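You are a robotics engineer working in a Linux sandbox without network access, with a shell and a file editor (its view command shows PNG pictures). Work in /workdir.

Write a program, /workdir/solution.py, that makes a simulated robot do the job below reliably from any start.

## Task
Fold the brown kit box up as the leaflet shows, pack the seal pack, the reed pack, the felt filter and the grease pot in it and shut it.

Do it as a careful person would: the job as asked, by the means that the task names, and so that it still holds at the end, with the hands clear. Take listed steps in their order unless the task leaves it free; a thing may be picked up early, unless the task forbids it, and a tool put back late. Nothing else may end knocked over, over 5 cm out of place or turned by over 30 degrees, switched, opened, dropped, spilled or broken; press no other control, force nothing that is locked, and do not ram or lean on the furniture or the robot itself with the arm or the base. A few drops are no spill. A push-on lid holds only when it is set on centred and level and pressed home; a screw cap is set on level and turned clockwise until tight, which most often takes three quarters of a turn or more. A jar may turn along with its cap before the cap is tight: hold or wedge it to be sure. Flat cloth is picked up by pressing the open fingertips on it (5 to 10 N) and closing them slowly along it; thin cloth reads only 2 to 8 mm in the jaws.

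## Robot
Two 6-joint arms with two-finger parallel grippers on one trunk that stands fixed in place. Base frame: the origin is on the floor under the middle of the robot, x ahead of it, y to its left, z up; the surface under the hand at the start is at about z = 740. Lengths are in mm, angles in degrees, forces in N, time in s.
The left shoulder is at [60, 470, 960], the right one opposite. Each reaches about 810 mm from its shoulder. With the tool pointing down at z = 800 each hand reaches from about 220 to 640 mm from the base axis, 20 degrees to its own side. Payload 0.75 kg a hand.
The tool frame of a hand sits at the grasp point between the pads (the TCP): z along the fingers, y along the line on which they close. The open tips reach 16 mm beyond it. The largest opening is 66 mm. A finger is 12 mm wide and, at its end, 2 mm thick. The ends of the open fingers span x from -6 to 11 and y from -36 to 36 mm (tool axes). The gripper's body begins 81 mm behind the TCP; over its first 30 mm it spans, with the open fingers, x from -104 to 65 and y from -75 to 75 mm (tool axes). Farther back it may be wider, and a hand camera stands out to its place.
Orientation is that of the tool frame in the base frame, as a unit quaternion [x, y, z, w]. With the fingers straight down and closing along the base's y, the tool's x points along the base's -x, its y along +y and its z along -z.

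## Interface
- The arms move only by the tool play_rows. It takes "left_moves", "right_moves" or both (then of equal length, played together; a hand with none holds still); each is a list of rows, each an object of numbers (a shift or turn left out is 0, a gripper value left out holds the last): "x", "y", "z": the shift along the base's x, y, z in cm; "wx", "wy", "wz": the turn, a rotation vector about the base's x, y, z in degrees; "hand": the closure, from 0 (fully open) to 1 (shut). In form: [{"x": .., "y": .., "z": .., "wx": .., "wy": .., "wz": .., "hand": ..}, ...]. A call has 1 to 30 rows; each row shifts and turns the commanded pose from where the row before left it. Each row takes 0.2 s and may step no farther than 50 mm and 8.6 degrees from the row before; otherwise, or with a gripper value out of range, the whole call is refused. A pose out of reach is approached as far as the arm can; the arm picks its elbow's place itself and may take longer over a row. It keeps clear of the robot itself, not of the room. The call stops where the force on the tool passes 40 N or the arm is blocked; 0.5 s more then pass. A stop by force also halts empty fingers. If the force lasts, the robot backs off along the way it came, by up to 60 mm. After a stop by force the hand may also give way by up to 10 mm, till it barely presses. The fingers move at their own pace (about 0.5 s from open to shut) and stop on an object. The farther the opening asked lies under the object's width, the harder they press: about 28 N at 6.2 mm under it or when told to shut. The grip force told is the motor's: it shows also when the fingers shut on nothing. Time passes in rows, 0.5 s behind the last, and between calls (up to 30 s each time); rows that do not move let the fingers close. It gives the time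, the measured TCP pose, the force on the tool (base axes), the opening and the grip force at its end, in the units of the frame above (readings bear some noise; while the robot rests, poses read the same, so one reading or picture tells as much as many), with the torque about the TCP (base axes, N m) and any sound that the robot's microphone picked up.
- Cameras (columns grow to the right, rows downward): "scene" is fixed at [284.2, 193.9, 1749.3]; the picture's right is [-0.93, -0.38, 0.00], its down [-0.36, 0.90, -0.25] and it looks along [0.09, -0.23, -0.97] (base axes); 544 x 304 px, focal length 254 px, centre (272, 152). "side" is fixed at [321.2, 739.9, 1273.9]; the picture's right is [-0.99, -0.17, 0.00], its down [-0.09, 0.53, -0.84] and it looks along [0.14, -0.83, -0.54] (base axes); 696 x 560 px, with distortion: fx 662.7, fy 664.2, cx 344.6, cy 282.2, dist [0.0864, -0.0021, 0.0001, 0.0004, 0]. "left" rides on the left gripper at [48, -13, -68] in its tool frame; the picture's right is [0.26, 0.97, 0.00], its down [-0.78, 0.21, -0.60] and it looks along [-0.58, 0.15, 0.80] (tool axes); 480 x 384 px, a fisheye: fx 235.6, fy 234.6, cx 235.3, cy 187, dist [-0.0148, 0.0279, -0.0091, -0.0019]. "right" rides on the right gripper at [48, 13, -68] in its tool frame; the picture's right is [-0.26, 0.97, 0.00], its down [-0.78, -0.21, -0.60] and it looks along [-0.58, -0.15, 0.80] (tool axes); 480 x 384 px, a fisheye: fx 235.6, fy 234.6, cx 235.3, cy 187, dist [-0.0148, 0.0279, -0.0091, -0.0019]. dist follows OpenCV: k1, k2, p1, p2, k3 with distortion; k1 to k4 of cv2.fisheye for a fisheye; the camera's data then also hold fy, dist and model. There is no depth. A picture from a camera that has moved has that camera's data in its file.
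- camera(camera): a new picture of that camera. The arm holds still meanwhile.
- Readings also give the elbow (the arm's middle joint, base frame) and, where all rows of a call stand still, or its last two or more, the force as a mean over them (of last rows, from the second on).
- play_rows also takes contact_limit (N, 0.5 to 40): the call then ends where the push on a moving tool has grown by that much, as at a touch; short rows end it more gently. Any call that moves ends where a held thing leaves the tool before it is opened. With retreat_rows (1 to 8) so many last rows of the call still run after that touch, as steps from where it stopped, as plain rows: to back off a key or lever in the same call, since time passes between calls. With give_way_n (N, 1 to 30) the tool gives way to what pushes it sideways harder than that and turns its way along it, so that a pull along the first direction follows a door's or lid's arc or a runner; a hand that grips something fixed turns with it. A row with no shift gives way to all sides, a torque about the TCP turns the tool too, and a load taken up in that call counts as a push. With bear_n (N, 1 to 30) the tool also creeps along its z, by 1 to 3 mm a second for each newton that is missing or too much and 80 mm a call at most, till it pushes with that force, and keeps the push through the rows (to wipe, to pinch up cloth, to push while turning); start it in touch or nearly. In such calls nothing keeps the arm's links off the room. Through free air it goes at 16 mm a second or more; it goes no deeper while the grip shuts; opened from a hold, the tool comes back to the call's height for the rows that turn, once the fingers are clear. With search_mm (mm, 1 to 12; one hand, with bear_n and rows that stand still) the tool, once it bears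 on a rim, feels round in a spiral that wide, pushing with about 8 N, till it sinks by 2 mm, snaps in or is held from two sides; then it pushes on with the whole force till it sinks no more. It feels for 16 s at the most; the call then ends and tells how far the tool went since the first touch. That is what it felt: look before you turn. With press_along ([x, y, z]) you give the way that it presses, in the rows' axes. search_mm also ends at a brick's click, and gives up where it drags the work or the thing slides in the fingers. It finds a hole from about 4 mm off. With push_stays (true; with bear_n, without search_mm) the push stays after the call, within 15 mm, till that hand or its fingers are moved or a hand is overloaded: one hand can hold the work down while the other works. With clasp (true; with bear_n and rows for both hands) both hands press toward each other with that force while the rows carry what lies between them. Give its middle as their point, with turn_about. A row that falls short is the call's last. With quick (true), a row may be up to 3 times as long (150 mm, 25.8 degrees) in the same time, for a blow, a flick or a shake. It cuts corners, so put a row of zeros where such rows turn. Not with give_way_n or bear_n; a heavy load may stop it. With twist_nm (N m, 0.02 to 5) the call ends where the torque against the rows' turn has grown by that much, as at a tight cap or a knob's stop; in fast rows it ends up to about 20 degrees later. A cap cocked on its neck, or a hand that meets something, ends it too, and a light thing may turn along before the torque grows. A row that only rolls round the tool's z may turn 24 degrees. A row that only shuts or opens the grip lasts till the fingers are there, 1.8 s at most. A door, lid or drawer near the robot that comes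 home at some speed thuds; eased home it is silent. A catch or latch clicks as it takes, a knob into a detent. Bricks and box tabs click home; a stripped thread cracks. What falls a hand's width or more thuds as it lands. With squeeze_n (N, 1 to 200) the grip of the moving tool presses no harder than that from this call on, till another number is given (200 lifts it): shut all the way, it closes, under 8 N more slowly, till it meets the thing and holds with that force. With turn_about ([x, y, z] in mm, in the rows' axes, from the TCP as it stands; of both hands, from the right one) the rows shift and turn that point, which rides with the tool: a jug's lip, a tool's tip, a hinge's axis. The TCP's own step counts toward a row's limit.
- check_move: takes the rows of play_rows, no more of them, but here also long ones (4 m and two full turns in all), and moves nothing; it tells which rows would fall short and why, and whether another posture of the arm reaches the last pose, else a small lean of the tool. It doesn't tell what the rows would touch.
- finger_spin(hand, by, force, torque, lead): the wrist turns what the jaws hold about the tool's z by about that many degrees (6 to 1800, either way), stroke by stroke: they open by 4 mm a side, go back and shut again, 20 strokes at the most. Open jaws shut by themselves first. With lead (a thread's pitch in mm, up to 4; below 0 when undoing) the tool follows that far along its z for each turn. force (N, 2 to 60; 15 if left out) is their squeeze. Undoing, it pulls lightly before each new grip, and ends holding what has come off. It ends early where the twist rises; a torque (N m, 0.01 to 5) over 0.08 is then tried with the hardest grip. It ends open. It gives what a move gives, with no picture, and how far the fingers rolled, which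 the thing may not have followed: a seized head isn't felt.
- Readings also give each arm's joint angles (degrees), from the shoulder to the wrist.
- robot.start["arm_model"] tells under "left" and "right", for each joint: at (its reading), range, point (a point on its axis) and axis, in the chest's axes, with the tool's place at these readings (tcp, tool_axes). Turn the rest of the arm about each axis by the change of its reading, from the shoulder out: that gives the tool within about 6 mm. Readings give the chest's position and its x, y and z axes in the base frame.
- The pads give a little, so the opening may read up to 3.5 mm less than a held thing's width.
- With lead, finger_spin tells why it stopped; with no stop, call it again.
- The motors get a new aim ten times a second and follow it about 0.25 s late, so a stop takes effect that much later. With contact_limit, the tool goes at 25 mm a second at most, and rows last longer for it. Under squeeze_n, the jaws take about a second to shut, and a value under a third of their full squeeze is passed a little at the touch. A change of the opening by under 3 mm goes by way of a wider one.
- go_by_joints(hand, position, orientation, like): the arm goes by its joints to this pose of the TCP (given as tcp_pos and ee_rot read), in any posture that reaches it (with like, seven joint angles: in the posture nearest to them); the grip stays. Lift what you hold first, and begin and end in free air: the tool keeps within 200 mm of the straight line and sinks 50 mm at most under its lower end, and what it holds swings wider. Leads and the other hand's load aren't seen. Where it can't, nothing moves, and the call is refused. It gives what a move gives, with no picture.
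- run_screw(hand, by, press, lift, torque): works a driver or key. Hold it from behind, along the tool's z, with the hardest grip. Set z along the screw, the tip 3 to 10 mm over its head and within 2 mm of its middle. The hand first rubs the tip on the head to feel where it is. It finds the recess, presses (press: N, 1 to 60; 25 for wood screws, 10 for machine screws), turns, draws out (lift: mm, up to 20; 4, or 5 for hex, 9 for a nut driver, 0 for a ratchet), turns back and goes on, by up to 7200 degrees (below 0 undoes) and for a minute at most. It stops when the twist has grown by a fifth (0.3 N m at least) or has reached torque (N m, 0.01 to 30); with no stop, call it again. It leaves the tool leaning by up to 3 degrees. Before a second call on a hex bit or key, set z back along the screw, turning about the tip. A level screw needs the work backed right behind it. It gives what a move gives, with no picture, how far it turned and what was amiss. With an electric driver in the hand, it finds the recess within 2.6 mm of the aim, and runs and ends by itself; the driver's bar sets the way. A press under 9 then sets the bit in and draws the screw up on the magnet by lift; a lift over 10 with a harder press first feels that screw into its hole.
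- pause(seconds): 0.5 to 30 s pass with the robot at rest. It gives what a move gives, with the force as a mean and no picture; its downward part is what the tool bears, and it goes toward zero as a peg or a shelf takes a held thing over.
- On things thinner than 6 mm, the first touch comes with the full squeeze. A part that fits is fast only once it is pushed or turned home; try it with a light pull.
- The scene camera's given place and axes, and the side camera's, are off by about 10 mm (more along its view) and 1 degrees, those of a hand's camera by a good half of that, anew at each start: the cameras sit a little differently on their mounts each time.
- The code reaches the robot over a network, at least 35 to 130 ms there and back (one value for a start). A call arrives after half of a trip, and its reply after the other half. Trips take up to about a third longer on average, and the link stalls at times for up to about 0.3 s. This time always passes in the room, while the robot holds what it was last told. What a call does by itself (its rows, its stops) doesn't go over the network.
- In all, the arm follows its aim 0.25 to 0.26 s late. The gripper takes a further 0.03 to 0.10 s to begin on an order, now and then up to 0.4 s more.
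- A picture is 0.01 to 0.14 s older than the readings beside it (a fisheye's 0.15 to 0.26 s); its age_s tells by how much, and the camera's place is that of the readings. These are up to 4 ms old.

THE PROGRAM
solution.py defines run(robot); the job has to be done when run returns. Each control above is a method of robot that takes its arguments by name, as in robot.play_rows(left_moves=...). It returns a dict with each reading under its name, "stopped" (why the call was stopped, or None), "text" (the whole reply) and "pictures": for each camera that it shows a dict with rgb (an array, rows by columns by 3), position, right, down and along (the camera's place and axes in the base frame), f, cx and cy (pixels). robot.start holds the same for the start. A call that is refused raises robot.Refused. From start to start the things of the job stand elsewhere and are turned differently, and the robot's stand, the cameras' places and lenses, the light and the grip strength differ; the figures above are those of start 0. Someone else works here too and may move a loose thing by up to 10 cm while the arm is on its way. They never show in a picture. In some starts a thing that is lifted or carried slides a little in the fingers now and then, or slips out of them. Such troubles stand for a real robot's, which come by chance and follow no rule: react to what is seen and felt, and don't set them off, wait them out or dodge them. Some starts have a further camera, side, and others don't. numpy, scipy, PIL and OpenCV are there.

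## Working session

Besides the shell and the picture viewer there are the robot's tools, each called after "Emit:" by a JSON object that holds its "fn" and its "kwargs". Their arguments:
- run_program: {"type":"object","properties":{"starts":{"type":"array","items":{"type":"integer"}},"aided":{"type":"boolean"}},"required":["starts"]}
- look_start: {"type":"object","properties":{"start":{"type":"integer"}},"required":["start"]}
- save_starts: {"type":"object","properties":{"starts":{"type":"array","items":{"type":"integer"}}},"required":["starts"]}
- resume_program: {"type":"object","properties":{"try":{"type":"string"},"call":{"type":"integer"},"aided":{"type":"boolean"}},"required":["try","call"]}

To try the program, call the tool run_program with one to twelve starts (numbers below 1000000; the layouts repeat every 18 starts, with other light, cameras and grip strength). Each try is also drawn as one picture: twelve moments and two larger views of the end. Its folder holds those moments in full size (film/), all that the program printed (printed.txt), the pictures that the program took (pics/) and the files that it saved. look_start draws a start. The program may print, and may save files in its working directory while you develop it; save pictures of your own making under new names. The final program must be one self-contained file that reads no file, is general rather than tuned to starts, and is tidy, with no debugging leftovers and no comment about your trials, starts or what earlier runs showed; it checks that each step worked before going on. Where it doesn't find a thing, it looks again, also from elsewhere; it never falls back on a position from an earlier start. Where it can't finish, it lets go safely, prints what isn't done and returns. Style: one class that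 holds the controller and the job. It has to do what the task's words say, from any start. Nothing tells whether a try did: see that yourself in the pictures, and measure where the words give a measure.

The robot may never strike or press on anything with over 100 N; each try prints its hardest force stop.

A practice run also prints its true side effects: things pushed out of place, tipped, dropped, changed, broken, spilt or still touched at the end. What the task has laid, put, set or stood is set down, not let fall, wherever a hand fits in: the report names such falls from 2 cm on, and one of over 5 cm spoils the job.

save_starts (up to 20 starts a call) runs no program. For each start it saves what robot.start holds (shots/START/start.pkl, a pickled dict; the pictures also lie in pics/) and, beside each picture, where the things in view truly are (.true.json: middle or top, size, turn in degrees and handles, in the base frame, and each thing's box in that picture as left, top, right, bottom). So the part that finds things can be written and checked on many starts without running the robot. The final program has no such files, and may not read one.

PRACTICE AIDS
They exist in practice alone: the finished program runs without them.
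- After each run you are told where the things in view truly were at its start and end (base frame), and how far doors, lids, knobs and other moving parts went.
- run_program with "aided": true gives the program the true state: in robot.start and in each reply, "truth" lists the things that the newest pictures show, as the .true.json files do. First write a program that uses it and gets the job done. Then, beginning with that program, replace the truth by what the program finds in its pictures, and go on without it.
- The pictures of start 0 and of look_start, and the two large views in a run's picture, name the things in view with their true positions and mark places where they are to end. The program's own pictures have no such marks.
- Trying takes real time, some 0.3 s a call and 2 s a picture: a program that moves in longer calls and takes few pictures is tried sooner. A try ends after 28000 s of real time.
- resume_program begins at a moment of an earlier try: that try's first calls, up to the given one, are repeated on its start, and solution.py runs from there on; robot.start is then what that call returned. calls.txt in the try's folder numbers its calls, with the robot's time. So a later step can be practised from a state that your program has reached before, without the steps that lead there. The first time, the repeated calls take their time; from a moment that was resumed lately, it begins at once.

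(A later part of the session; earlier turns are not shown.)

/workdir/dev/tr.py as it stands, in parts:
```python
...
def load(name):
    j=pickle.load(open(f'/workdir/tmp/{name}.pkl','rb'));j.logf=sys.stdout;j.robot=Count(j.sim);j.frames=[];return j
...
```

```bash
cd /workdir; cat core.py
```

```text
import re
from collections import namedtuple
from functools import partial
from types import SimpleNamespace

import cv2
import numpy as np
from scipy.ndimage import map_coordinates
from scipy.optimize import least_squares
from scipy.spatial.transform import Rotation

# ---------------------------------------------------------------- the arms
BENCH = 740.0
UP = np.array([0.0, 0.0, 1.0])
SHOULDER = {"left": np.array([60.0, 470.0, 960.0]), "right": np.array([60.0, -470.0, 960.0])}
UPPER_ARM, FOREARM, HAND = np.array([60.0, 0.0, 300.0]), 300.0, 199.8
TIP = np.array([2.0, 0.0, 16.0])                    # middle of the fingertips, tool frame
OPEN = 66.0
JOINT_MIN = np.array([-175, -104, 15, -175, -105, -175])
JOINT_MAX = np.array([175, 70, 178, 175, 126, 175])
GIVE = np.array([0.29, 0.158, 0.175, 0.95, 0.33, 0.27])  # degrees per N m
DRAG = np.array([0.13, 0.4, 0.57, 0.17, 0.2, 0.27])  # degrees by which friction holds a joint back
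DRAG_PER_LOAD = np.array([0, 0.11, 0, 0, 0, 0])

Pose = namedtuple("Pose", "tip axes gap push", defaults=[np.zeros(3)])


def sin(degrees):
    return np.sin(np.radians(degrees))


def cos(degrees):
    return np.cos(np.radians(degrees))


def unit(vector):
    return np.asarray(vector, float) / np.linalg.norm(vector)


def about_z(degrees):
    c, s = cos(degrees), sin(degrees)
    return np.array([[c, -s, 0], [s, c, 0], [0, 0, 1]])


def about_y(degrees):
    c, s = cos(degrees), sin(degrees)
    return np.array([[c, 0, s], [0, 1, 0], [-s, 0, c]])


def turned(vector):
    return Rotation.from_rotvec(vector, degrees=True).as_matrix()


def turn_between(start, end):
    return Rotation.from_matrix(end @ start.T).as_rotvec(degrees=True)


def forward(hand, q):
    """TCP, tool axes, elbow and wrist at the joint angles q."""
    upper = about_z(q[0]) @ about_y(q[1])
    fore = upper @ about_y(q[2])
    elbow = SHOULDER[hand] + upper @ UPPER_ARM
    wrist = elbow + FOREARM * fore[:, 2]
    axes = fore @ about_z(q[3]) @ about_y(q[4]) @ about_z(q[5])
    return wrist + HAND * axes[:, 2], axes, elbow, wrist


def inverse(hand, pose):
    """Joint angles for a pose; a pose out of reach gives an elbow below its range."""
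    wrist = pose.tip - pose.axes @ (TIP + HAND * UP) - SHOULDER[hand]
    upper, bend = np.linalg.norm(UPPER_ARM), np.arctan2(UPPER_ARM[0], UPPER_ARM[2])
    elbow = np.arccos(np.clip((wrist @ wrist - upper**2 - FOREARM**2) / (2 * upper * FOREARM), -1, 1))
    lean = np.arctan2(np.hypot(*wrist[:2]), wrist[2])
    lean -= np.arctan2(FOREARM * np.sin(elbow), upper + FOREARM * np.cos(elbow))
    q = np.degrees([np.arctan2(wrist[1], wrist[0]), lean - bend, elbow + bend])
    m = (about_z(q[0]) @ about_y(q[1] + q[2])).T @ pose.axes
    rest = [np.arctan2(m[1, 2], m[0, 2]), np.arccos(np.clip(m[2, 2], -1, 1)), np.arctan2(m[2, 1], -m[2, 0])]
    return np.r_[q, np.degrees(rest)]


def within_reach(hand, pose, reach=592.0):
    """The pose, leaning about its tips towards the shoulder as far as it has to."""
    for _ in range(45):
        shaft = -pose.axes @ (TIP + HAND * UP)
        if np.linalg.norm(pose.tip + shaft - SHOULDER[hand]) < reach:
            break
        pose = pose._replace(axes=turned(unit(np.cross(shaft, SHOULDER[hand] - pose.tip))) @ pose.axes)
    return pose


def pose_at(hand, q, gap=0.0):
    tcp, axes = forward(hand, q)[:2]
    return Pose(tcp + axes @ TIP, axes, gap)


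def moments(hand, q, push):
    """Moments about the joints (N m): of the arm's own weight, and of a force at the fingertips."""
    tcp, tool, elbow, wrist = forward(hand, q)
    shoulder, fore = SHOULDER[hand], about_z(q[0]) @ about_y(q[1] + q[2])
    axes = np.array([UP, fore[:, 1], fore[:, 1], fore[:, 2], (fore @ about_z(q[3]))[:, 1], tool[:, 2]])
    joints = np.array([shoulder, shoulder, elbow, wrist, wrist, wrist])
    weight = np.zeros(6)
    for mass, centre, n in ((0.79, shoulder + 0.68 * (elbow - shoulder), 2), (0.74, elbow + 0.62 * (wrist - elbow), 4),
                            (0.12, wrist + 45 * tool[:, 2], 5), (0.62, wrist + tool @ [-12, 0, 115], 6)):
        lever = centre - joints[:n]
        weight[:n] += mass * 9.81e-3 * (lever[:, 0] * axes[:n, 1] - lever[:, 1] * axes[:n, 0])
    return weight, np.cross(axes, tcp + tool @ TIP - joints) @ push / 1000


# ---------------------------------------------------------------- the box
# Box frame: the origin is on the bench under the middle of the base, u runs across the box away from the robot,
# v towards the lid. A panel is given as it lies in the flat blank; its angle is 0 flat and 90 in the shut box.
CARD = 3.0
Panel = namedtuple("Panel", "parent hinge out outline")


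def blank():
    def strip(half, near, far, far_half=None):
        return [(-half, near), (half, near), (far_half or half, far), (-(far_half or half), far)]

    panels = {
        "base": (None, (0, 0), (0, 1), strip(91.5, -81.5, 81.5)),
        "front wall": ("base", (0, -81.5), (0, -1), strip(91.5, -81.5, -134.6)),
        "wall top": ("front wall", (0, -134.6), (0, -1), strip(89.5, -134.6, -141.2)),
        "inner wall": ("wall top", (0, -141.2), (0, -1), strip(89.5, -141.2, -193.5, 86)),
        "back wall": ("base", (0, 81.5), (0, 1), strip(91.5, 81.5, 134.7)),
        "lid": ("back wall", (0, 134.7), (0, 1), strip(87, 134.7, 287.7)),
        "flap": ("lid", (0, 287.7), (0, 1), strip(82, 287.7, 333, 70)),
    }
    ear = [(93.5, 78.2), (143, 78.2), (143, 118), (133.5, 138.2), (93.5, 138.2)]
    wing = [(87, 281), (87, 140), (108, 150), (120, 166), (132, 189), (132, 264)]
    side = [(91.5, -78.2), (91.5, 78.2), (144.5, 78.2), (144.5, -78.2)]
    for name, s in SIDES.items():
        panels[f"{name} side"] = ("base", (91.5 * s, 0), (s, 0), np.multiply(side, (s, 1)))
        panels[f"{name} wing"] = ("lid", (87 * s, 0), (s, 0), np.multiply(wing, (s, 1)))
        for end, t in ENDS.items():
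            panels[f"{name} {end} ear"] = (f"{name} side", (0, 78.2 * t), (0, t), np.multiply(ear, (s, t)))
    return {name: Panel(parent, np.array([*hinge, CARD / 2]), np.array([*out, 0.0]), np.array(outline, float))
            for name, (parent, hinge, out, outline) in panels.items()}


SIDES, ENDS = {"far": 1, "near": -1}, {"front": -1, "back": 1}
PANELS = blank()


def width(name):
    panel = PANELS[name]
    return np.max((panel.outline - panel.hinge[:2]) @ panel.out[:2])


def folded(name, angles):
    """Turn and shift that take a panel from the flat blank to its place at these crease angles."""
    panel = PANELS[name]
    if panel.parent is None:
        return np.eye(3), np.zeros(3)
    turn, shift = folded(panel.parent, angles)
    fold = turned(np.cross(panel.out, UP) * angles.get(name, 0.0))
    return turn @ fold, shift + turn @ (panel.hinge - fold @ panel.hinge)


def on_panel(name, angles, out, along=0.0, off=0.0):
    """The point `out` from a panel's crease, at `along` in the crease's direction, `off` its outer face."""
    panel = PANELS[name]
    turn, shift = folded(name, angles)
    return turn @ (panel.hinge + out * panel.out + along * np.abs(panel.out[[1, 0, 2]]) - (off + CARD / 2) * UP) + shift


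class Setback(Exception):
    """A step did not go as it should."""


class Core:
    def __init__(self, robot):
        self.robot, self.reading = robot, robot.start
        self.arms = {}
        for hand in SHOULDER:
            self.arms[hand] = SimpleNamespace(offset=np.zeros(6))
            self.adopt(hand)
        self.heard, self.carrying = "", False

    # ------------------------------------------------------------ moving the arms
    def joints(self, hand):
        q = np.array(self.reading[f"{hand}_joint angles"])[[0, 1, 3, 4, 5, 6]]
        return q * [-1, 1, 1, -1, 1, -1] if hand == "left" else q

    def measured(self, hand):
        return pose_at(hand, self.joints(hand) + self.arms[hand].offset, self.reading[f"{hand}_opening"])

    def aimed(self, hand):
        arm = self.arms[hand]
        return pose_at(hand, arm.aim + arm.offset, arm.gap)._replace(push=arm.push)

    def force(self, hand):
        return np.array(self.reading[f"{hand}_wrist_force"])

    def adopt(self, hand):
        """Take the measured pose as the aim, as the robot does at the start and after a stop."""
        arm, q = self.arms[hand], self.joints(hand)
        arm.aim, arm.drift, arm.gap, arm.push = q, np.zeros(6), self.reading[f"{hand}_opening"], np.zeros(3)
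        arm.command = self.resting_command(hand)

    def resting_command(self, hand):
        q = self.joints(hand)
        return (*forward(hand, q - GIVE * moments(hand, q, np.zeros(3))[0])[:2], self.reading[f"{hand}_opening"])

    def command(self, hand, aim, gap, push):
        """The TCP, axes and opening to ask for so that the joints get to `aim` against their sag and friction."""
        arm, (weight, effort) = self.arms[hand], moments(hand, aim, push)
        arm.drift = np.clip(arm.drift + (aim - arm.aim) / 0.15, -1, 1)
        arm.aim, arm.gap, arm.push = aim, gap, push
        load = effort - weight
        return (*forward(hand, aim + GIVE * load + arm.drift * (DRAG + DRAG_PER_LOAD * np.abs(load)))[:2], gap)

    def reachable(self, hand, pose, margin=3.0):
        q = inverse(hand, pose) - self.arms[hand].offset
        return bool(np.all(q > JOINT_MIN + margin) and np.all(q < JOINT_MAX - margin))

    def rows(self, commands):
        """The rows from the hands' last commands to these, as many as their limits call for."""
        steps = {hand: np.r_[(tcp - self.arms[hand].command[0]) / 10, turn_between(self.arms[hand].command[1], axes)]
                 for hand, (tcp, axes, _) in commands.items()}
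        count = 1 + int(max(max(np.linalg.norm(s[:3]) / 4.5, np.linalg.norm(s[3:]) / 8.4) for s in steps.values()))
        rows = {}
        for hand, (tcp, axes, gap) in commands.items():
            arm, row = self.arms[hand], dict(zip(("x", "y", "z", "wx", "wy", "wz"), (steps[hand] / count).tolist()))
            if abs(gap - arm.command[2]) > 3.2 or gap == 0 != arm.command[2]:
                row["hand"] = float(np.clip(1 - gap / OPEN, 0, 1))
            arm.command = tcp, axes, gap if "hand" in row else arm.command[2]
            rows[f"{hand}_moves"] = row
        return [rows] * count

    def play(self, tracks, **options):
        """Play a list of (joint angles, gap, push) for each hand."""
        for hand, track in tracks.items():
            if any(np.any(q < JOINT_MIN + 2) or np.any(q > JOINT_MAX - 2) for q, _, _ in track):
                raise Setback(f"the {hand} arm cannot reach")
        plan = [{hand: self.command(hand, *step) for hand, step in zip(tracks, steps)} for steps in zip(*tracks.values())]
        while plan:
            idle = {hand: arm.command for hand, arm in self.arms.items()}
            rows, left = [], []
            while plan and len(rows) < 27:
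                new = self.rows(plan[0])
                rows, left, plan = rows + new, left + [plan] * len(new), plan[1:]
            self.reading = self.robot.play_rows(**{key: [row[key] for row in rows] for key in rows[0]}, **options)
            self.heard += self.reading["text"]
            stopped = self.reading["stopped"]
            if stopped and "left the tool" in stopped and not self.carrying:
                # card that folds between the fingers is taken for a thing that slips out of them
                row = re.search(r"row (\d+)", self.reading["text"])
                plan = [{**idle, **commands} for commands in left[min(int(row[1]), len(left) - 1) if row else -1]]
                for hand, arm in self.arms.items():
                    arm.command = self.resting_command(hand)
            elif stopped or "out of reach" in self.reading["text"]:
                for hand in SHOULDER:
                    self.adopt(hand)
                raise Setback(f"a move was stopped: {stopped}")

    def move(self, paths, step=20.0, turn=6.0, **options):
        """Move hands in straight lines through their lists of poses, by at most `step` and `turn` a row."""
        last, tracks = {hand: self.aimed(hand) for hand in paths}, {hand: [] for hand in paths}
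        for goals in zip(*paths.values()):
            legs = {hand: (goal.tip - last[hand].tip, turn_between(last[hand].axes, goal.axes))
                    for hand, goal in zip(paths, goals)}
            count = 1 + int(max(max(np.linalg.norm(d) / step, np.linalg.norm(w) / turn) for d, w in legs.values()))
            for (hand, (d, w)), goal in zip(legs.items(), goals):
                for t in np.arange(1, count + 1) / count:
                    pose = Pose(last[hand].tip + t * d, turned(t * w) @ last[hand].axes, goal.gap)
                    push = last[hand].push + t * (goal.push - last[hand].push)
                    tracks[hand].append((inverse(hand, pose) - self.arms[hand].offset, goal.gap, push))
                last[hand] = goal
        self.play(tracks, **options)

    def go(self, hand, *poses, **options):
        self.move({hand: poses}, **options)

    def shift(self, hand, by, gap=None, **options):
        """Shift a hand along the box's axes."""
        pose = self.aimed(hand)
        self.go(hand, Pose(pose.tip + self.axes @ by, pose.axes, pose.gap if gap is None else gap), **options)

    def swing(self, goals):
        """Take hands through free air to new poses: the tips go straight, the wrists turn the way their joints allow."""
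        tracks, ends = {}, {hand: inverse(hand, goal) - self.arms[hand].offset for hand, goal in goals.items()}
        count = 2 + int(max(max(np.linalg.norm(goals[hand].tip - self.aimed(hand).tip) / 30,
                                np.linalg.norm(ends[hand] - self.arms[hand].aim) / 4.5) for hand in goals))
        for hand, goal in goals.items():
            arm, start, tracks[hand] = self.arms[hand], self.aimed(hand), []
            for t in np.arange(1, count + 1) / count:
                q = arm.aim + t * (ends[hand] - arm.aim)
                pose = Pose(start.tip + t * (goal.tip - start.tip), forward(hand, q + arm.offset)[1], goal.gap)
                tracks[hand].append((inverse(hand, pose) - arm.offset, goal.gap, goal.push))
        self.play(tracks)

    def anchor(self, hand):
        """Give the robot the command anew as a whole pose, so that rows start from a known one."""
        tcp, axes, _ = self.arms[hand].command
        self.reading = self.robot.go_by_joints(hand=hand, position=tcp.tolist(),
                                               orientation=Rotation.from_matrix(axes).as_quat().tolist())

    def wait(self, seconds):
        self.reading = self.robot.pause(seconds=seconds)

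    def touch(self, hand):
        """Lower a hand that is about to touch till it does; gives how far above its first aim that was."""
        first = self.aimed(hand).tip[2]
        for _ in range(10):
            before = self.measured(hand).tip[2]
            self.shift(hand, [0, 0, -2.5])
            height = self.measured(hand).tip[2]
            if before - height < 1.2 and self.force(hand)[2] > 6.0:
                return height - first
        raise Setback(f"the {hand} hand finds nothing to press on")

    # ------------------------------------------------------------ places on the box
    def set_box(self, x, y, yaw):
        """Note where the box lies; at yaw 0 its lid is towards the left arm."""
        lid_left = cos(yaw) > 0
        self.origin, self.yaw = np.array([x, y, BENCH]), yaw
        self.axes = about_z(yaw) @ np.diag([1.0 if lid_left else -1.0, 1, 1])
        self.hand = {"front": "right", "back": "left"} if lid_left else {"front": "left", "back": "right"}

    def local(self, point):
        return self.axes.T @ (point - self.origin)

    def pose(self, point, fingers, camera, gap=0.0, finger=None, push=(0, 0, 0)):
        """A pose from box coordinates: the tips' middle is at `point`, or else the tip that lies towards `finger`.

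        The fingers point along `fingers`, and the hand's camera stands out towards `camera`.
        """
        z = unit(self.axes @ fingers)
        y = unit(np.cross(z, self.axes @ camera))
        tip = self.origin + self.axes @ point
        if finger is not None:
            tip = tip - y * gap / 2 * np.sign(y @ self.axes @ finger)
        return Pose(tip, np.array([np.cross(y, z), y, z]).T, gap, self.axes @ push)
```

```bash
cd /workdir; cat job.py; cat mk.py; cat dev/aid.py
```

```text
from core import *


def leaning(u, v):
    """Direction of fingers that point down and by these angles towards +u and +v."""
    return np.array([np.tan(np.radians(u)), np.tan(np.radians(v)), -1.0])


U, V = np.eye(3)[:2]
RISE = np.cumsum(np.r_[0, [0.3] * 10, 0.6, 1, 1.5, 2, 2.5, [3] * 20])


class Job(Core):
    def hold(self, hand, u, v, fingers, camera, newtons=28):
        self.travel(hand, self.pose([u, v, 25], fingers, camera))
        self.go(hand, *[self.pose([u, v, 5], fingers, camera, push=-newtons * t * UP) for t in np.linspace(0, 1, 5)], step=9)

    def rise(self, hand, height=90):
        now = self.aimed(hand)
        poses = [now._replace(push=now.push * t, tip=now.tip + (1 - t) * 2 * UP) for t in (0.66, 0.33, 0)] if now.push.any() else []
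        if now.tip[2] < BENCH + height - 5:
            poses.append(Pose(np.r_[now.tip[:2], BENCH + height], now.axes, now.gap))
        if poses:
            self.go(hand, *poses)

    def travel(self, hand, goal, height=90):
        self.rise(hand, height)
        self.swing({hand: goal._replace(tip=np.r_[goal.tip[:2], max(goal.tip[2], BENCH + height)])})
        if goal.tip[2] < BENCH + height:
            self.go(hand, goal)

    def lag(self, hand):
        return self.axes.T @ (self.measured(hand).tip - self.aimed(hand).tip)

    def at_edge(self, name, along, fingers, camera, angle=0.0, strut=0.0, lift=0.0, below=0.0, beyond=0.0):
        """Open jaws whose outer fingertip meets a panel's free edge, pushing along the panel and across it."""
        out = PANELS[name].out
        radial, normal = out * cos(angle) + UP * sin(angle), UP * cos(angle) - out * sin(angle)
        point = on_panel(name, {name: angle}, width(name), along) - below * (UP if angle < 90 else radial)
        return self.pose(point + beyond * out + UP, fingers, camera, OPEN, out, lift * normal - strut * radial)

    def engage(self, hand, at, preload):
        self.go(hand, at(below=-12, beyond=10), at(beyond=10), at(beyond=10, lift=-5), step=7)
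        self.go(hand, *[at(strut=strut, lift=-4) for strut in (3, preload / 2, preload)], step=3.5)

    def prise(self, hand, name, at, upto=30, preload=16):
        self.travel(hand, at(below=-25, beyond=10))
        for attempt in range(4):
            self.engage(hand, at, preload)
            self.go(hand, *[at(a, preload, min(5, a / 2)) for a in np.degrees(RISE / width(name)) if a < upto], step=9)
            self.peek(hand)
            caught = self.lag(hand) @ PANELS[name].out > -0.55 * preload
            self.go(hand, at(upto, preload / 2), at(upto), at(below=-width(name) * sin(upto), beyond=10))
            self.peek(hand)
            if caught:
                return
        raise Setback("no lift")

    def fold_up(self, hand, name, along, fingers, camera, upto=153):
        at = partial(self.at_edge, name, along, fingers, camera)
        self.prise(hand, name, at)
        self.engage(hand, at, 13)
        self.go(hand, *[at(a, np.interp(a, [30, 70], [13, 0]), 4, np.interp(a, [7, 50], [6, 12])) for a in np.linspace(7, 70, 12)], step=9)
        self.peek(hand)
        self.go(hand, *[at(a, 0, np.interp(a, [130, upto], [4, 20]), 12) for a in np.linspace(70, upto, 12)], step=9)
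        self.peek(hand)
        for _ in range(3):
            self.wait(10)
            self.peek(hand); self.say(self.lag(hand))
        self.go(hand, at(upto, below=12), at(0.8 * upto, below=12), at(0.55 * upto, below=10, beyond=4), at(0.55 * upto, below=-35, beyond=15), step=15)
        self.peek(hand)

    def side(self, side):
        F, B, s = self.hand["front"], self.hand["back"], SIDES[side]
        self.hold(B, 0, 0, leaning(8, -30), -V)
        self.fold_up(F, f"{side} side", -42, about_z(-6 * s) @ leaning(-7 * s, 30), about_z(-6 * s) @ V)

    def carry(self, x, y):
        F, B = self.hand["front"], self.hand["back"]
        self.travel(B, self.pose([0, 150, 120], leaning(8, -30), -V))
        def at(gap, up=0):
            return self.pose([96, -20, 25 + up], leaning(0, 25), V, gap)
        self.travel(F, at(40))
        self.go(F, at(0), at(0), at(0))
        self.set_box(x, y if F == "left" else -y, 180 if F == "left" else 0)
        self.go(F, at(0), step=8, turn=2)
        self.go(F, at(40), at(40), at(40), at(40, 65))
        self.peek(F)

    def twist_ear(self, end, side):
        hand, s, t, name = self.hand[end], SIDES[side], ENDS[end], f"{side} {end} ear"
        def at(a, gap, up=0, push=0):
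            angles = {name: a, f"{side} side": 88}
            point = on_panel(name, angles, 44, 118 * s, -1.5)
            along = (on_panel(name, angles, 0, 118 * s, -1.5) - point) * [-s, -s, 0]
            return within_reach(hand, self.pose(point + up * UP, leaning(0, -4 * t), along, gap, push=push * (on_panel(name, angles, 44, 118 * s, -2.5) - point)))
        self.travel(hand, at(-12, 60))
        self.go(hand, *[at(a, 12, push=1.5) for a in np.linspace(-12, 142, 12)], at(142, 5, push=2), step=12, turn=7)
        self.peek(hand)
        self.wait(15)
        self.go(hand, at(120, 20), at(100, 30), at(80, 30), at(80, 30, 65))
        self.peek(hand)

    def front(self):
        hand, name = self.hand["front"], "front wall"
        self.hold(self.hand["back"], 0, 52, leaning(8, -33), -V, 28)
        self.prise(hand, "inner wall", partial(self.at_edge, "inner wall", 0, leaning(0, 10), -U), 45, 14)

        def under(a, off=0, strut=0, push=2):
            radial, normal = UP * sin(a) - V * cos(a), UP * cos(a) + V * sin(a)
            tilt = np.interp(a, [6, 20], [38, 48])
            slope = max(a, 90 - (tilt - 22))
            point = on_panel(name, {name: a}, 111) - (off + 2) * V - np.interp(a, [30, 75], [11, 24]) * (UP * sin(slope) - V * cos(slope))
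            return self.pose(point + UP, leaning(0, tilt), -U, push=push * normal - strut * radial)
        self.go(hand, under(20, 30, push=0), under(20, 30, push=0), under(6, 16, push=0), under(6, 16, push=-3), step=10)
        self.go(hand, *[under(a, strut=np.interp(a, [15, 45], [7, 0])) for a in np.linspace(6, 90, 16)], step=14)
        self.peek(hand)
        if self.true['front wall'] < 50: raise Setback('wall')

    def roll(self):
        F = self.hand["front"]
        def at(roll, gap):
            angles = {"front wall": 88, "wall top": min(90, 0.85 * roll), "inner wall": roll - min(90, 0.85 * roll)}
            reach, push, pull = (np.interp(roll, [0, 40, 90, 120, 150], values) for values in
                                 ([30, 27, 16, 22, 36], [2, 5, 11, 9, 5], [0, 0, 0, 3, 1]))
            point = on_panel("inner wall", angles, reach)
            return self.pose(point, leaning(0, min(48, (180 - roll) * 0.44)), -U, gap, V,
                             on_panel("inner wall", angles, reach + pull, 0, -push) - point)
        def astride(v, z, lean, gap, push=(0, 0, 0)):
            return self.pose([0, v, z], leaning(0, lean), -U, gap, push=push)
        self.go(F, *[at(0, gap) for gap in np.linspace(0, OPEN, 12)], *[at(a, OPEN) for a in np.linspace(5, 90, 10)], step=12)
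        self.peek(F)
        self.go(F, *[at(92, gap) for gap in np.linspace(OPEN, 30, 10)], *[at(a, 30) for a in np.linspace(98, 146, 7)], step=12)
        self.peek(F)
        self.heard = ""
        for _ in range(3):
            self.go(F, astride(-68, 21, -8, 30, 3 * UP), *[astride(-83 + gap / 2, 21, -6, gap, 4 * UP) for gap in (22, 22, 22, 15, 15, 15)],
                    *[astride(-78, 21, -2, 0, 4 * UP)] * 4)
            self.peek(F)
            self.go(F, astride(-78, 21, -2, 0, -8 * V), *[astride(-83, 21, -2, 20, -19 * V)] * 3)
            self.peek(F)
            self.go(F, astride(-83, 21, -2, 20, -19 * V - 10 * UP), astride(-83, 14, -2, 20, -19 * V - 21 * UP), step=2)
            self.peek(F)
            if self.heard.count("click") >= 2:
                break
        self.go(F, *[astride(-78, 17, 0, 36)] * 3)
        self.rise(F)
        self.peek(F)

    def back_ears(self):
        self.hold(self.hand["front"], 0, -55, leaning(0, 18), V, 15)
        for side in SIDES:
            self.twist_ear("back", side)

    def wings(self):
        F, B = self.hand["front"], self.hand["back"]
        self.hold(F, 0, 150, leaning(8, 38), V)
        for side, s in SIDES.items():
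            self.fold_up(B, f"{side} wing", 250, about_z(6 * s) @ leaning(-7 * s, -30), about_z(6 * s) @ -V, 128)
        self.fold_up(B, "flap", 0, leaning(0, -10), -U, 130)
import sys
res=sys.argv[1]; body=sys.argv[2]
setup=f"resume=('{res.split(':')[0]}',{res.split(':')[1]})" if ':' in res else f"OFF[{res}]"
pre='' if ':' in res else "        for h in SHOULDER: j.anchor(h)\n        j.peek()\n"
open('solution.py','w').write(f'''import sys; sys.path[:0]=['/workdir','/workdir/dev']
from aid import *; from job import *
class D(Aid,Job): pass
def run(robot):
    j=D(robot); j.setup({setup})
    def f():
{pre}        F,B=j.hand['front'],j.hand['back']
        {body}
    j.attempt(f)
''')
"""Development wrapper: truth instead of vision, logging, stage snapshots."""
import sys,pickle,copy,traceback,inspect,os
sys.path[:0]=['/workdir','/workdir/dev']
from core import *
from lib import OFF
np.set_printoptions(precision=1,suppress=True,linewidth=200)
class Count:
    def __init__(s,robot,n=0): s.r=robot; s.n=n; s.start=robot.start; s.Refused=robot.Refused
    def __getattr__(s,k):
        def f(**a): s.n+=1; return getattr(s.r,k)(**a)
        return f
def canon(n,yaw):
    n=n.replace('brown kit box ','').replace('lid wing','wing').replace('lid flap','flap')
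    a,b=('far','near') if cos(yaw)>0 else ('near','far')
    return n.replace('right',a).replace('left',b)
class Aid:
    quiet=False; verbose=False; digits=None
    def setup(s,off=None,resume=None,log='log.txt'):
        s.sim=s.robot if type(s.robot).__name__=='Sim' else None
        s.robot=Count(s.robot); s.logf=open(log,'w') if log else sys.stdout; s.snaps={}; s.frames=[]; s.true={}; s.data=[]; s.items_true={}
        if resume:
            s.__dict__.update(pickle.load(open(f'/workdir/runs/{resume[0]}/snaps.pkl','rb'))[resume[1]]); s.robot.n=resume[1]
            for a in s.arms.values(): a.command=(*a.command,a.gap)[:3]
        elif off:
            for h in SHOULDER: s.arms[h].offset=np.array(off[h],float)
    def say(s,*a): print(*a,file=s.logf,flush=True)
    def snap(s):
        s.snaps[s.robot.n]=copy.deepcopy({k:({a:b for a,b in v.items() if a!='pictures'} if k=='reading' else v) for k,v in s.__dict__.items() if k not in('robot','sim','logf','snaps','frames','data')})
    def where(s):
        f=[f for f in inspect.stack(0) if f.function not in('where','play','move','go','shift','swing','<lambda>')][0]; return f'{f.function}:{f.lineno}'
    def play(s,tracks,**o):
        try: super().play(tracks,**o)
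        except Setback as e:
            for h,t in tracks.items(): s.say('  range',h,np.min([q for q,*_ in t],0),np.max([q for q,*_ in t],0))
            raise
        finally:
            w=s.where()
            for h in tracks:
                a=s.arms[h];m=s.measured(h);s.data.append((h,[q for q,*_ in tracks[h]],a.command,a.drift,s.joints(h),np.r_[s.force(h),s.reading[h+'_ft_torque']],w))
                if not s.quiet and hasattr(s,'origin'): s.say(f"#{s.robot.n} {s.reading['clock']:.0f}s {w} {'F' if h==s.hand['front'] else 'B'}",s.local(m.tip).round(),'e',s.axes.T@(m.tip-s.aimed(h).tip),'f',(s.axes.T@s.force(h)).round(),f'g{m.gap:.0f}',*([s.axes.T@s.sim.forces()[h].round()] if s.sim and s.verbose else []))
            x=[l for l in s.reading['text'].split('\n') if l and not l.startswith(('left_','right_','chest','clock','stops so')) and 'joints allow' not in l]
            if x: s.say('  **',x)
            if s.sim:
                bad={f'{a}/{b}':round(f) for (a,b),f in s.sim.hits.items() if 'finger' not in a or 'finger' in b or s.sim.own[s.sim.gn.index(b)] or b=='plate'}; s.sim.hits={}
                if bad: s.say('  !! HIT',w,bad)
                s.frames.append((f'{s.robot.n} {w}',s.sim.d.qpos.copy()))
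            else: s.snap()
    def peek(s,cam='scene',update=True):
        o=s.robot.camera(camera=cam); T=o['truth']; b=next((t for t in T if t['name']=='brown kit box'),None)
        if b and update: s.set_box(*b['centre'][:2],b['yaw'])
        new={canon(t['name'],s.yaw):float(t['now']) for t in T if 'now' in t}; old=dict(s.true); s.true.update(new)
        s.items_true.update({t['name']:t for t in T if 'kit box' not in t['name']})
        s.say(f'#{s.robot.n}  >>',b and (np.array(b['centre']).tolist(),float(b['yaw']),b['tilt']),{k:round(v,s.digits) for k,v in new.items() if abs(v-old.get(k,0))>(.15 if s.digits else .7)})
        if not s.sim: s.snap(); s.frames.append((str(s.robot.n),b,dict(s.true),{h:(s.joints(h)+s.arms[h].offset,s.reading[h+'_opening']) for h in SHOULDER},dict(s.items_true)))
    def attempt(s,f):
        try: f()
        except Exception: s.say(traceback.format_exc(-3)[-700:])
        if not s.sim:
            for n in ('snaps','frames','data'): pickle.dump(getattr(s,n),open(n+'.pkl','wb'))
```

```bash
cd /workdir; cat dev/cam.py dev/fitcam.py dev/fitcal.py; grep -n "OFF" lib.py; ls runs/044_start12 runs/044_start12/film
```

```text
import numpy as np, cv2, json
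def project(p,P):
    P=np.asarray(P,float)
    A=np.array([p['right'],p['down'],p['along']],float)
    q=(P-np.asarray(p['position']))@A.T
    f=p['f'];fy=p.get('fy',f);m=p.get('model')
    if m=='fisheye':
        r=np.hypot(q[...,0],q[...,1])+1e-9;t=np.arctan2(r,q[...,2]);k=p['dist']
        d=t*(1+k[0]*t**2+k[1]*t**4+k[2]*t**6+k[3]*t**8)
        x,y=q[...,0]/r*d,q[...,1]/r*d
    else:
        x,y=q[...,0]/q[...,2],q[...,1]/q[...,2]
        if m:
            k1,k2,p1,p2,k3=p['dist'];r2=x*x+y*y;g=1+k1*r2+k2*r2**2+k3*r2**3
            x,y=x*g+2*p1*x*y+p2*(r2+2*x*x),y*g+p1*(r2+2*y*y)+2*p2*x*y
    return np.stack([f*x+p['cx'],fy*y+p['cy']],-1)
def load(path):
    p=json.load(open(path[:-4]+'.json')); p['rgb']=cv2.imread(path)[:,:,::-1].copy(); return p
import sys; sys.path[:0]=['/workdir','/workdir/dev']
from kin import *; from plot import *; from cam import *
import pickle
from scipy.optimize import least_squares
from scipy.ndimage import map_coordinates
np.set_printoptions(precision=2,suppress=True,linewidth=170)
half=[(0,-193.5),(34,-193.5),None,(35,-196.5),(65,-196.5),None,(67,-193.5),(86,-193.5),(89.5,-141),None,(93.5,-138.2),(133.5,-138.2),(143,-118),(143,-78),None,(144.5,-78),(144.5,78),None,(143,78),(143,118),(133.5,138.2),(108,138.2),None,(108,150),(120,166),(132,189),(132,264),(89,281),None,(82,288),(70,333),(0,333)]
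P=[];N=[]
for a,b in zip(half,half[1:]):
    if a is None or b is None: continue
    a,b=np.array(a,float),np.array(b,float);l=np.linalg.norm(b-a);n=int(l/4)+1;d=(b-a)/l
    for t in (np.arange(n)+.5)/n:
        for s in (1,-1):
            p=a+(b-a)*t;P.append([p[0]*s,p[1],3]);N.append([d[1]*s,-d[0],0])
P,N=np.array(P),np.array(N)
def moved(pic,x):
    R=Rot.from_rotvec(x[3:6],degrees=True).as_matrix()
    return dict(pic,position=pic['position']+x[:3],**{k:R@pic[k] for k in('right','down','along')})
def fit(pic,pose):
    W=P@rz(pose[2]).T+[pose[0],pose[1],740];M=N@rz(pose[2]).T
    W=W-np.outer(((pic['position']-W)*M).sum(1)>0,[0,0,3])
    im=cv2.GaussianBlur(pic['rgb'].astype(np.float32),(0,0),.7)
    r,g,b=im.transpose(2,0,1)
    green=((g-r)/(g+r+10)>.12)&(g>b);card=((r-b)/(r+b+10)>.14)&(r>g*.98)
    cg=np.median(im[green],0);cc=np.median(im[card],0)
    x=np.zeros(6)
    for rad in (30,16,8,4,3):
        c=moved(pic,x);uv=project(c,W);t=project(c,W+np.cross(M,[0,0,1]))-uv;n=np.stack([-t[:,1],t[:,0]],1);n/=np.linalg.norm(n,axis=1)[:,None]
        n*=np.sign(((project(c,W+M)-uv)*n).sum(1))[:,None]
        s=np.arange(-rad-5,rad+5.1,.5);S=uv[:,None]+n[:,None]*s[None,:,None]-.5
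        smp=lambda a:map_coordinates(a.astype(np.float32),[S[...,1],S[...,0]],order=1)
        C,G,Rr=smp(card),smp(green),smp(r)
        k=np.arange(10,len(s)-10)
        sc=np.minimum(C[:,k-5],C[:,k-9])*np.minimum(G[:,k+6],G[:,k+10])*(Rr[:,k-2]-Rr[:,k+2])*np.exp(-(s[k]/rad)**2/2)
        j=sc.argmax(1);ok=sc.max(1)>12
        D=Rr[:,:-4]-Rr[:,4:];I=np.arange(len(j))[:,None];K=k[j][:,None]+np.arange(-4,5);w=np.clip(D[I,K-2]-.4*D[I,K-2].max(1,keepdims=True),1e-6,None)
        T=uv+n*((w*s[K]).sum(1)/w.sum(1))[:,None]
        if ok.sum()<40: return None
        o=least_squares(lambda x:np.r_[((project(moved(pic,x),W[ok])-T[ok])*n[ok]).sum(1),x[:3]/30,x[3:]/10],x,loss='cauchy',f_scale=rad/4);x=o.x
    sd=np.sqrt(np.diag(np.linalg.inv(o.jac.T@o.jac)))
    vis=pic['rgb'][:,:,::-1].copy()
    for u in project(pic,W): cv2.circle(vis,tuple(map(int,u)),1,(255,0,0),-1)
    for u,k in zip(project(moved(pic,x),W),ok): cv2.circle(vis,tuple(map(int,u)),1,(0,255,255) if k else (0,0,255),-1)
    return x,sd,np.median(np.abs(o.fun)),vis
if __name__=='__main__':
    poses=json.load(open('/workdir/dev/poses.json'));V=[];out=[]
    for s in (0,12):
        L=pickle.load(open(f'/workdir/runs/004_start{s}/log.pkl','rb'))['log']
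        for e in L:
            if e['tag']!='pic': continue
            f=fit(e['pic'],poses[s])
            if f is None: continue
            x,sd,r,vis=f;h=e['h'];V.append(vis)
            tip=e['r'][h+'_tcp_pos']+16*Rot.from_quat(e['r'][h+'_ee_rot']).as_matrix()[:,2]
            dt=x[:3]+np.cross(np.radians(x[3:]),tip-e['pic']['position'])
            if sd[:3].max()<3 and r<.6:
                out.append((s,h,qread(h,e['r']),x,{k:v for k,v in e['pic'].items() if k!='rgb'},e['r']))
                if 0: print(s,h,qread(h,e['r']).round(),x,'tip',dt,round(r,2))
    print(len(out))
    pickle.dump(out,open('/workdir/tmp/camfit.pkl','wb'))
    grid(V[::7][:12],4,'/workdir/tmp/a.png')
import sys; sys.path[:0]=['/workdir','/workdir/dev']
from kin import *; from fitcam import moved
import pickle
from scipy.optimize import least_squares
np.set_printoptions(precision=2,suppress=True,linewidth=170)
out=pickle.load(open('/workdir/tmp/camfit.pkl','rb'))
for s in (0,12):
  for h in SH:
    D=[o for o in out if o[0]==s and o[1]==h]
    Q=[o[2] for o in D];G=[levers(h,q) for q in Q]
    T=[moved(o[4],o[3]) for o in D];ax=lambda p:np.array([p['right'],p['down'],p['along']]).T
    mp=np.mean([fk(h,q)[1].T@(o[4]['position']-fk(h,q)[0]) for q,o in zip(Q,D)],0)
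    mR=Rot.from_matrix([fk(h,q)[1].T@ax(o[4]) for q,o in zip(Q,D)]).mean().as_matrix()
    print('==',s,h,len(D),mp)
    for name,pr in (('mount',[10]*6+[1e-3]*18),('+off',[10]*6+[3]*5+[1e-3]*13),('+flex',[10]*6+[3]*5+[1e-3]+[1e-3,.3,.3,3,3,1e-3]+[1e-3]*6),('+play',[10]*6+[3]*5+[1e-3]+[1e-3,.3,.3,3,3,1e-3]+[1e-3]*3+[1]*3)):
        def res(x):
            r=[]
            for q,g,t in zip(Q,G,T):
                p,R=fk(h,q+x[6:12]+x[12:18]*g+x[18:24]*np.tanh(g/[1,1,1,.03,.03,.005]))
                r.append(np.r_[p+R@(mp+x[:3])-t['position'],3*Rot.from_matrix(R@Rot.from_rotvec(x[3:6],degrees=True).as_matrix()@mR@ax(t).T).as_rotvec(degrees=True)])
            return np.array(r)
        x=least_squares(lambda x:np.r_[res(x).ravel(),x/pr],np.zeros(24),loss='soft_l1',x_scale=pr).x
        print(name,np.median(np.abs(res(x)),0)*1.48/[1,1,1,3,3,3],x[np.array(pr)>.01])
7:OFF={0:{'left':[-1.77,.29,-.17,4.17,-.84,5.77],'right':[.96,.15,.19,-2.17,-.77,-1.82]},
14:        s.robot=robot; s.r=robot.start; s.log=[]; s.truth={}; s.off={h:np.array(v) for h,v in OFF[start].items()}
runs/044_start12:
calls.txt
data.pkl
film
film.png
frames.pkl
log.txt
pics
printed.txt
snaps.pkl
solution.py

runs/044_start12/film:
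00_0s.png
01_16s.png
02_46s.png
03_68s.png
04_82s.png
05_106s.png
06_127s.png
07_158s.png
08_194s.png
09_230s.png
10_273s.png
11_290s.png
```

View /workdir/runs/044_start12/film.png

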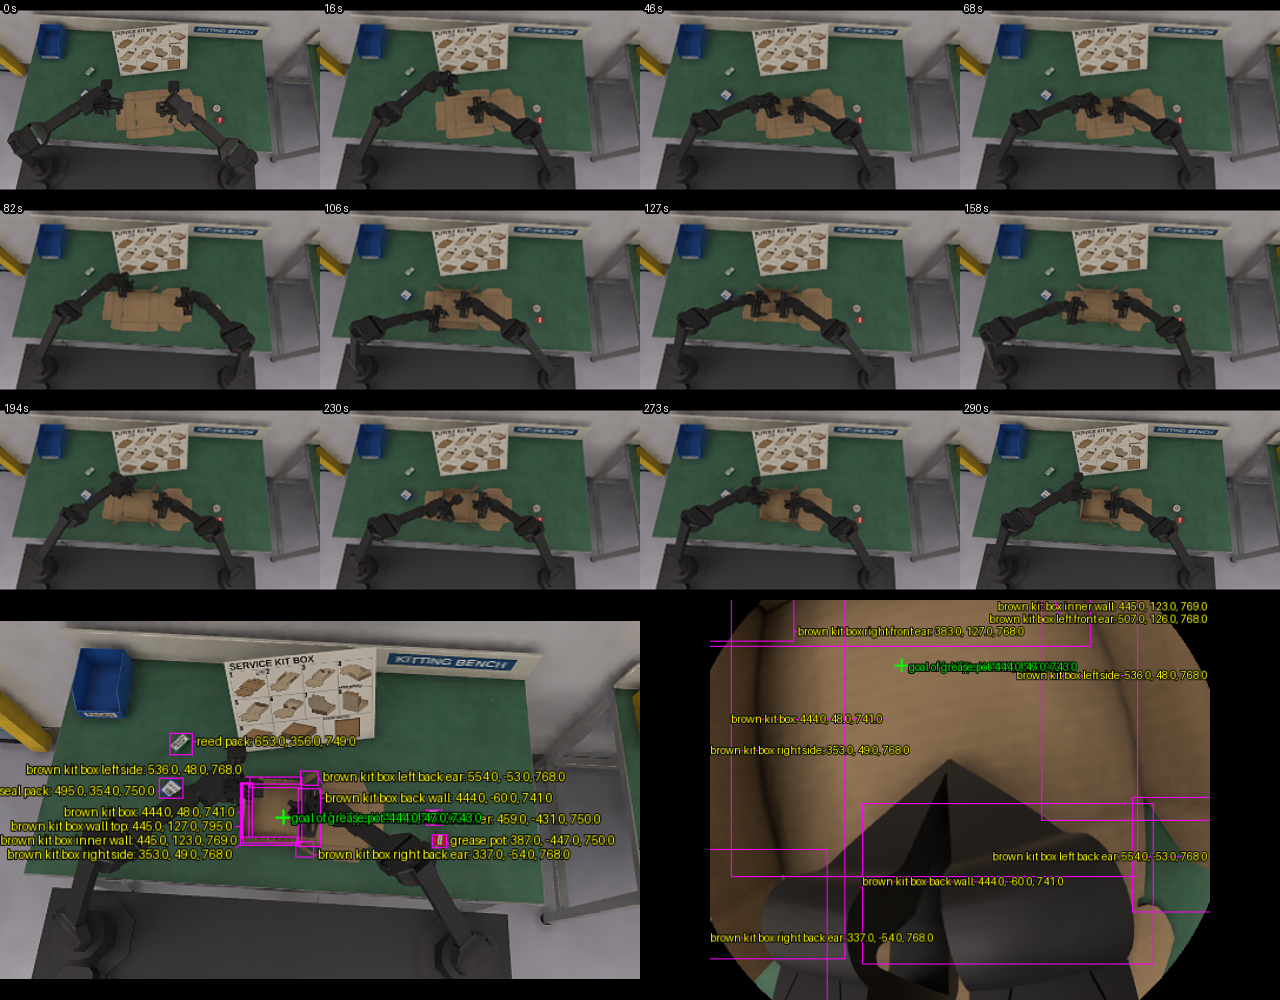

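```bash
cd /workdir; tail -30 runs/044_start12/log.txt; python3 -c "
import json,glob
T=json.load(open(glob.glob('shots/12/pics/*scene.true.json')[0]))
print(json.dumps(T)[:3500])"
```

```text
#99 267s roll:131 F [ -0. -87.  33.] e [-0.1 -0.5 -4.6] f [-0. -1.  3.] g66
#100  >> ([446.0, 48.0, 741.0], 179.0, 0) {'wall top': 73, 'front wall': 83, 'inner wall': 22, 'far front ear': 89}
#102 273s roll:133 F [ -0. -74.  22.] e [-0.5 -4.  -2.5] f [-5. -2.  5.] g31
#103  >> ([446.0, 48.0, 741.0], 179.0, 0) {'front wall': 89, 'wall top': 96, 'inner wall': 55, 'far front ear': 90, 'far side': 90, 'near side': 90}
#104 277s roll:137 F [ -2. -77.  24.] e [-1.8  0.7  3.1] f [ 9. 11. -4.] g8
#105  >> ([446.0, 47.0, 741.0], 179.0, 0) {'wall top': 70, 'inner wall': 110, 'front wall': 90}
#106 278s roll:140 F [  0. -86.  24.] e [ 0.5 -2.7  3.1] f [13. 29. -1.] g23
#107  >> ([446.0, 47.0, 741.0], 179.0, 0) {'wall top': 70, 'inner wall': 109}
#108 280s roll:142 F [ -4. -86.   9.] e [-3.5 -3.4 -4.8] f [ 6. 20. 13.] g24
#109  >> ([446.0, 48.0, 741.0], 179.0, 0) {'inner wall': 102, 'wall top': 78}
#110 283s roll:137 F [ -2. -78.  23.] e [-2.3  0.1  1.8] f [11. 12.  1.] g8
  ** ['heard: click, click']
#111  >> ([445.0, 48.0, 741.0], 180.0, 0) {'wall top': 80, 'inner wall': 100}
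#112 285s roll:140 F [ -0. -86.  20.] e [-0.4 -3.4 -0.5] f [13. 30. -3.] g23
#113  >> ([445.0, 48.0, 741.0], 180.0, 0) {}
#114 287s roll:142 F [ -5. -87.  10.] e [-4.6 -3.7 -4.3] f [ 3. 20. 14.] g24
#115  >> ([444.0, 48.0, 741.0], 180.0, 0) {}
#116 288s roll:146 F [ -4. -85.  12.] e [-4.2 -7.  -4.7] f [ 5.  4. -5.] g36
#117 290s rise:24 F [ -2. -82.  87.] e [-2.2 -3.7 -3.1] f [-1. -1. -5.] g36
#118  >> ([444.0, 48.0, 741.0], 180.0, 0) {'wall top': 82, 'inner wall': 97}
{"time_s": 0.0, "things": [{"name": "brown kit box", "centre": [409.0, -28.0, 741.0], "size": [183.0, 163.0, 3.0], "yaw": -171.0, "tilt": 0, "foot_top_z": [740.0, 743.0], "box": [228, 147, 279, 203]}, {"name": "seal pack", "centre": [495.0, 354.0, 750.0], "size": [58.0, 54.0, 20.0], "yaw": -125.0, "tilt": 0, "foot_top_z": [740.0, 760.0], "box": [135, 133, 151, 147]}, {"name": "brown kit box inside", "top": [409.0, -30.0, 743.0], "size": [156.0, 126.0], "yaw": -171.0}, {"name": "reed pack", "centre": [653.0, 356.0, 749.0], "size": [62.0, 34.0, 18.0], "yaw": -38.0, "tilt": 0, "foot_top_z": [740.0, 758.0], "box": [144, 95, 163, 113]}, {"name": "felt filter", "centre": [459.0, -431.0, 750.0], "size": [42.0, 41.0, 20.0], "yaw": 19.0, "tilt": 0, "foot_top_z": [740.0, 760.0], "box": [362, 160, 375, 173]}, {"name": "grease pot", "centre": [387.0, -447.0, 750.0], "size": [38.0, 37.0, 21.0], "yaw": -8.0, "tilt": 0, "foot_top_z": [740.0, 761.0], "box": [367, 181, 379, 192]}, {"name": "brown kit box inner wall", "centre": [383.0, 137.0, 741.0], "handles": [[380.0, 155.0, 741.0]], "moves": "turns", "axis": [0.99, 0.16, 0.0], "pivot": [387.0, 111.0, 741.0], "now": -0.0, "shut_open": [90.0, 0.0], "box": [196, 154, 214, 204]}, {"name": "brown kit box wall top", "centre": [388.0, 108.0, 741.0], "moves": "turns", "axis": [0.99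, 0.16, 0.0], "pivot": [388.0, 105.0, 741.0], "now": -0.0, "shut_open": [90.0, 0.0], "box": [211, 154, 215, 203]}, {"name": "brown kit box front wall", "centre": [392.0, 79.0, 741.0], "moves": "turns", "axis": [0.99, 0.16, 0.0], "pivot": [396.0, 52.0, 741.0], "now": -0.0, "shut_open": [90.0, 0.0], "box": [212, 152, 231, 204]}, {"name": "brown kit box right front ear", "centre": [276.0, 59.0, 741.0], "handles": [[276.0, 82.0, 741.0]], "moves": "turns", "axis": [0.99, 0.16, 0.0], "pivot": [280.0, 30.0, 741.0], "now": -0.0, "shut_open": [90.0, 0.0], "box": [215, 203, 233, 218]}, {"name": "brown kit box right back ear", "centre": [309.0, -153.0, 741.0], "handles": [[317.0, -175.0, 741.0]], "moves": "turns", "axis": [-0.99, -0.16, 0.0], "pivot": [304.0, -124.0, 741.0], "now": 0.0, "shut_open": [90.0, 0.0], "box": [278, 197, 296, 212]}, {"name": "brown kit box right side", "centre": [292.0, -47.0, 741.0], "moves": "turns", "axis": [-0.16, 0.99, 0.0], "pivot": [319.0, -43.0, 741.0], "now": 0.0, "shut_open": [90.0, 0.0], "box": [232, 198, 280, 218]}, {"name": "brown kit box left front ear", "centre": [509.0, 96.0, 741.0], "handles": [[495.0, 117.0, 741.0]], "moves": "turns", "axis": [0.99, 0.16, 0.0], "pivot": [514.0, 68.0, 741.0], "now": -0.0, "shut_open": [90.0, 0.0], "box": [211, 138, 228, 153]}, {"name": "brown kit box right lid wing", "centre": [337.0, -257.0, 741.0], "handles": [[322.0, -272.0, 741.0]], "moves": "turns", "axis": [-0.16, 0.99, 0.0], "pivot": [356.0, -251.0, 741.0], "now": 0.0, "shut_open": [90.0, 0.0], "box": [296, 192, 333, 206]}, {"name": "brown kit box back wall", "centre": [426.0, -135.0, 741.0], "moves": "turns", "axis": [-0.99, -0.16, 0.0], "pivot": [422.0, -109.0, 741.0], "now": -0.0, "shut_open": [90.0, 0.0], "box": [273, 146, 294, 198]}, {"name": "brown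 kit box lid", "centre": [442.0, -237.0, 741.0], "moves": "turns", "axis": [-0.99, -0.16, 0.0], "pivot": [430.0, -161.0, 741.0], "now": 0.0, "shut_open": [90.0, 0.0], "box": [292, 143, 335, 195]}]}
```

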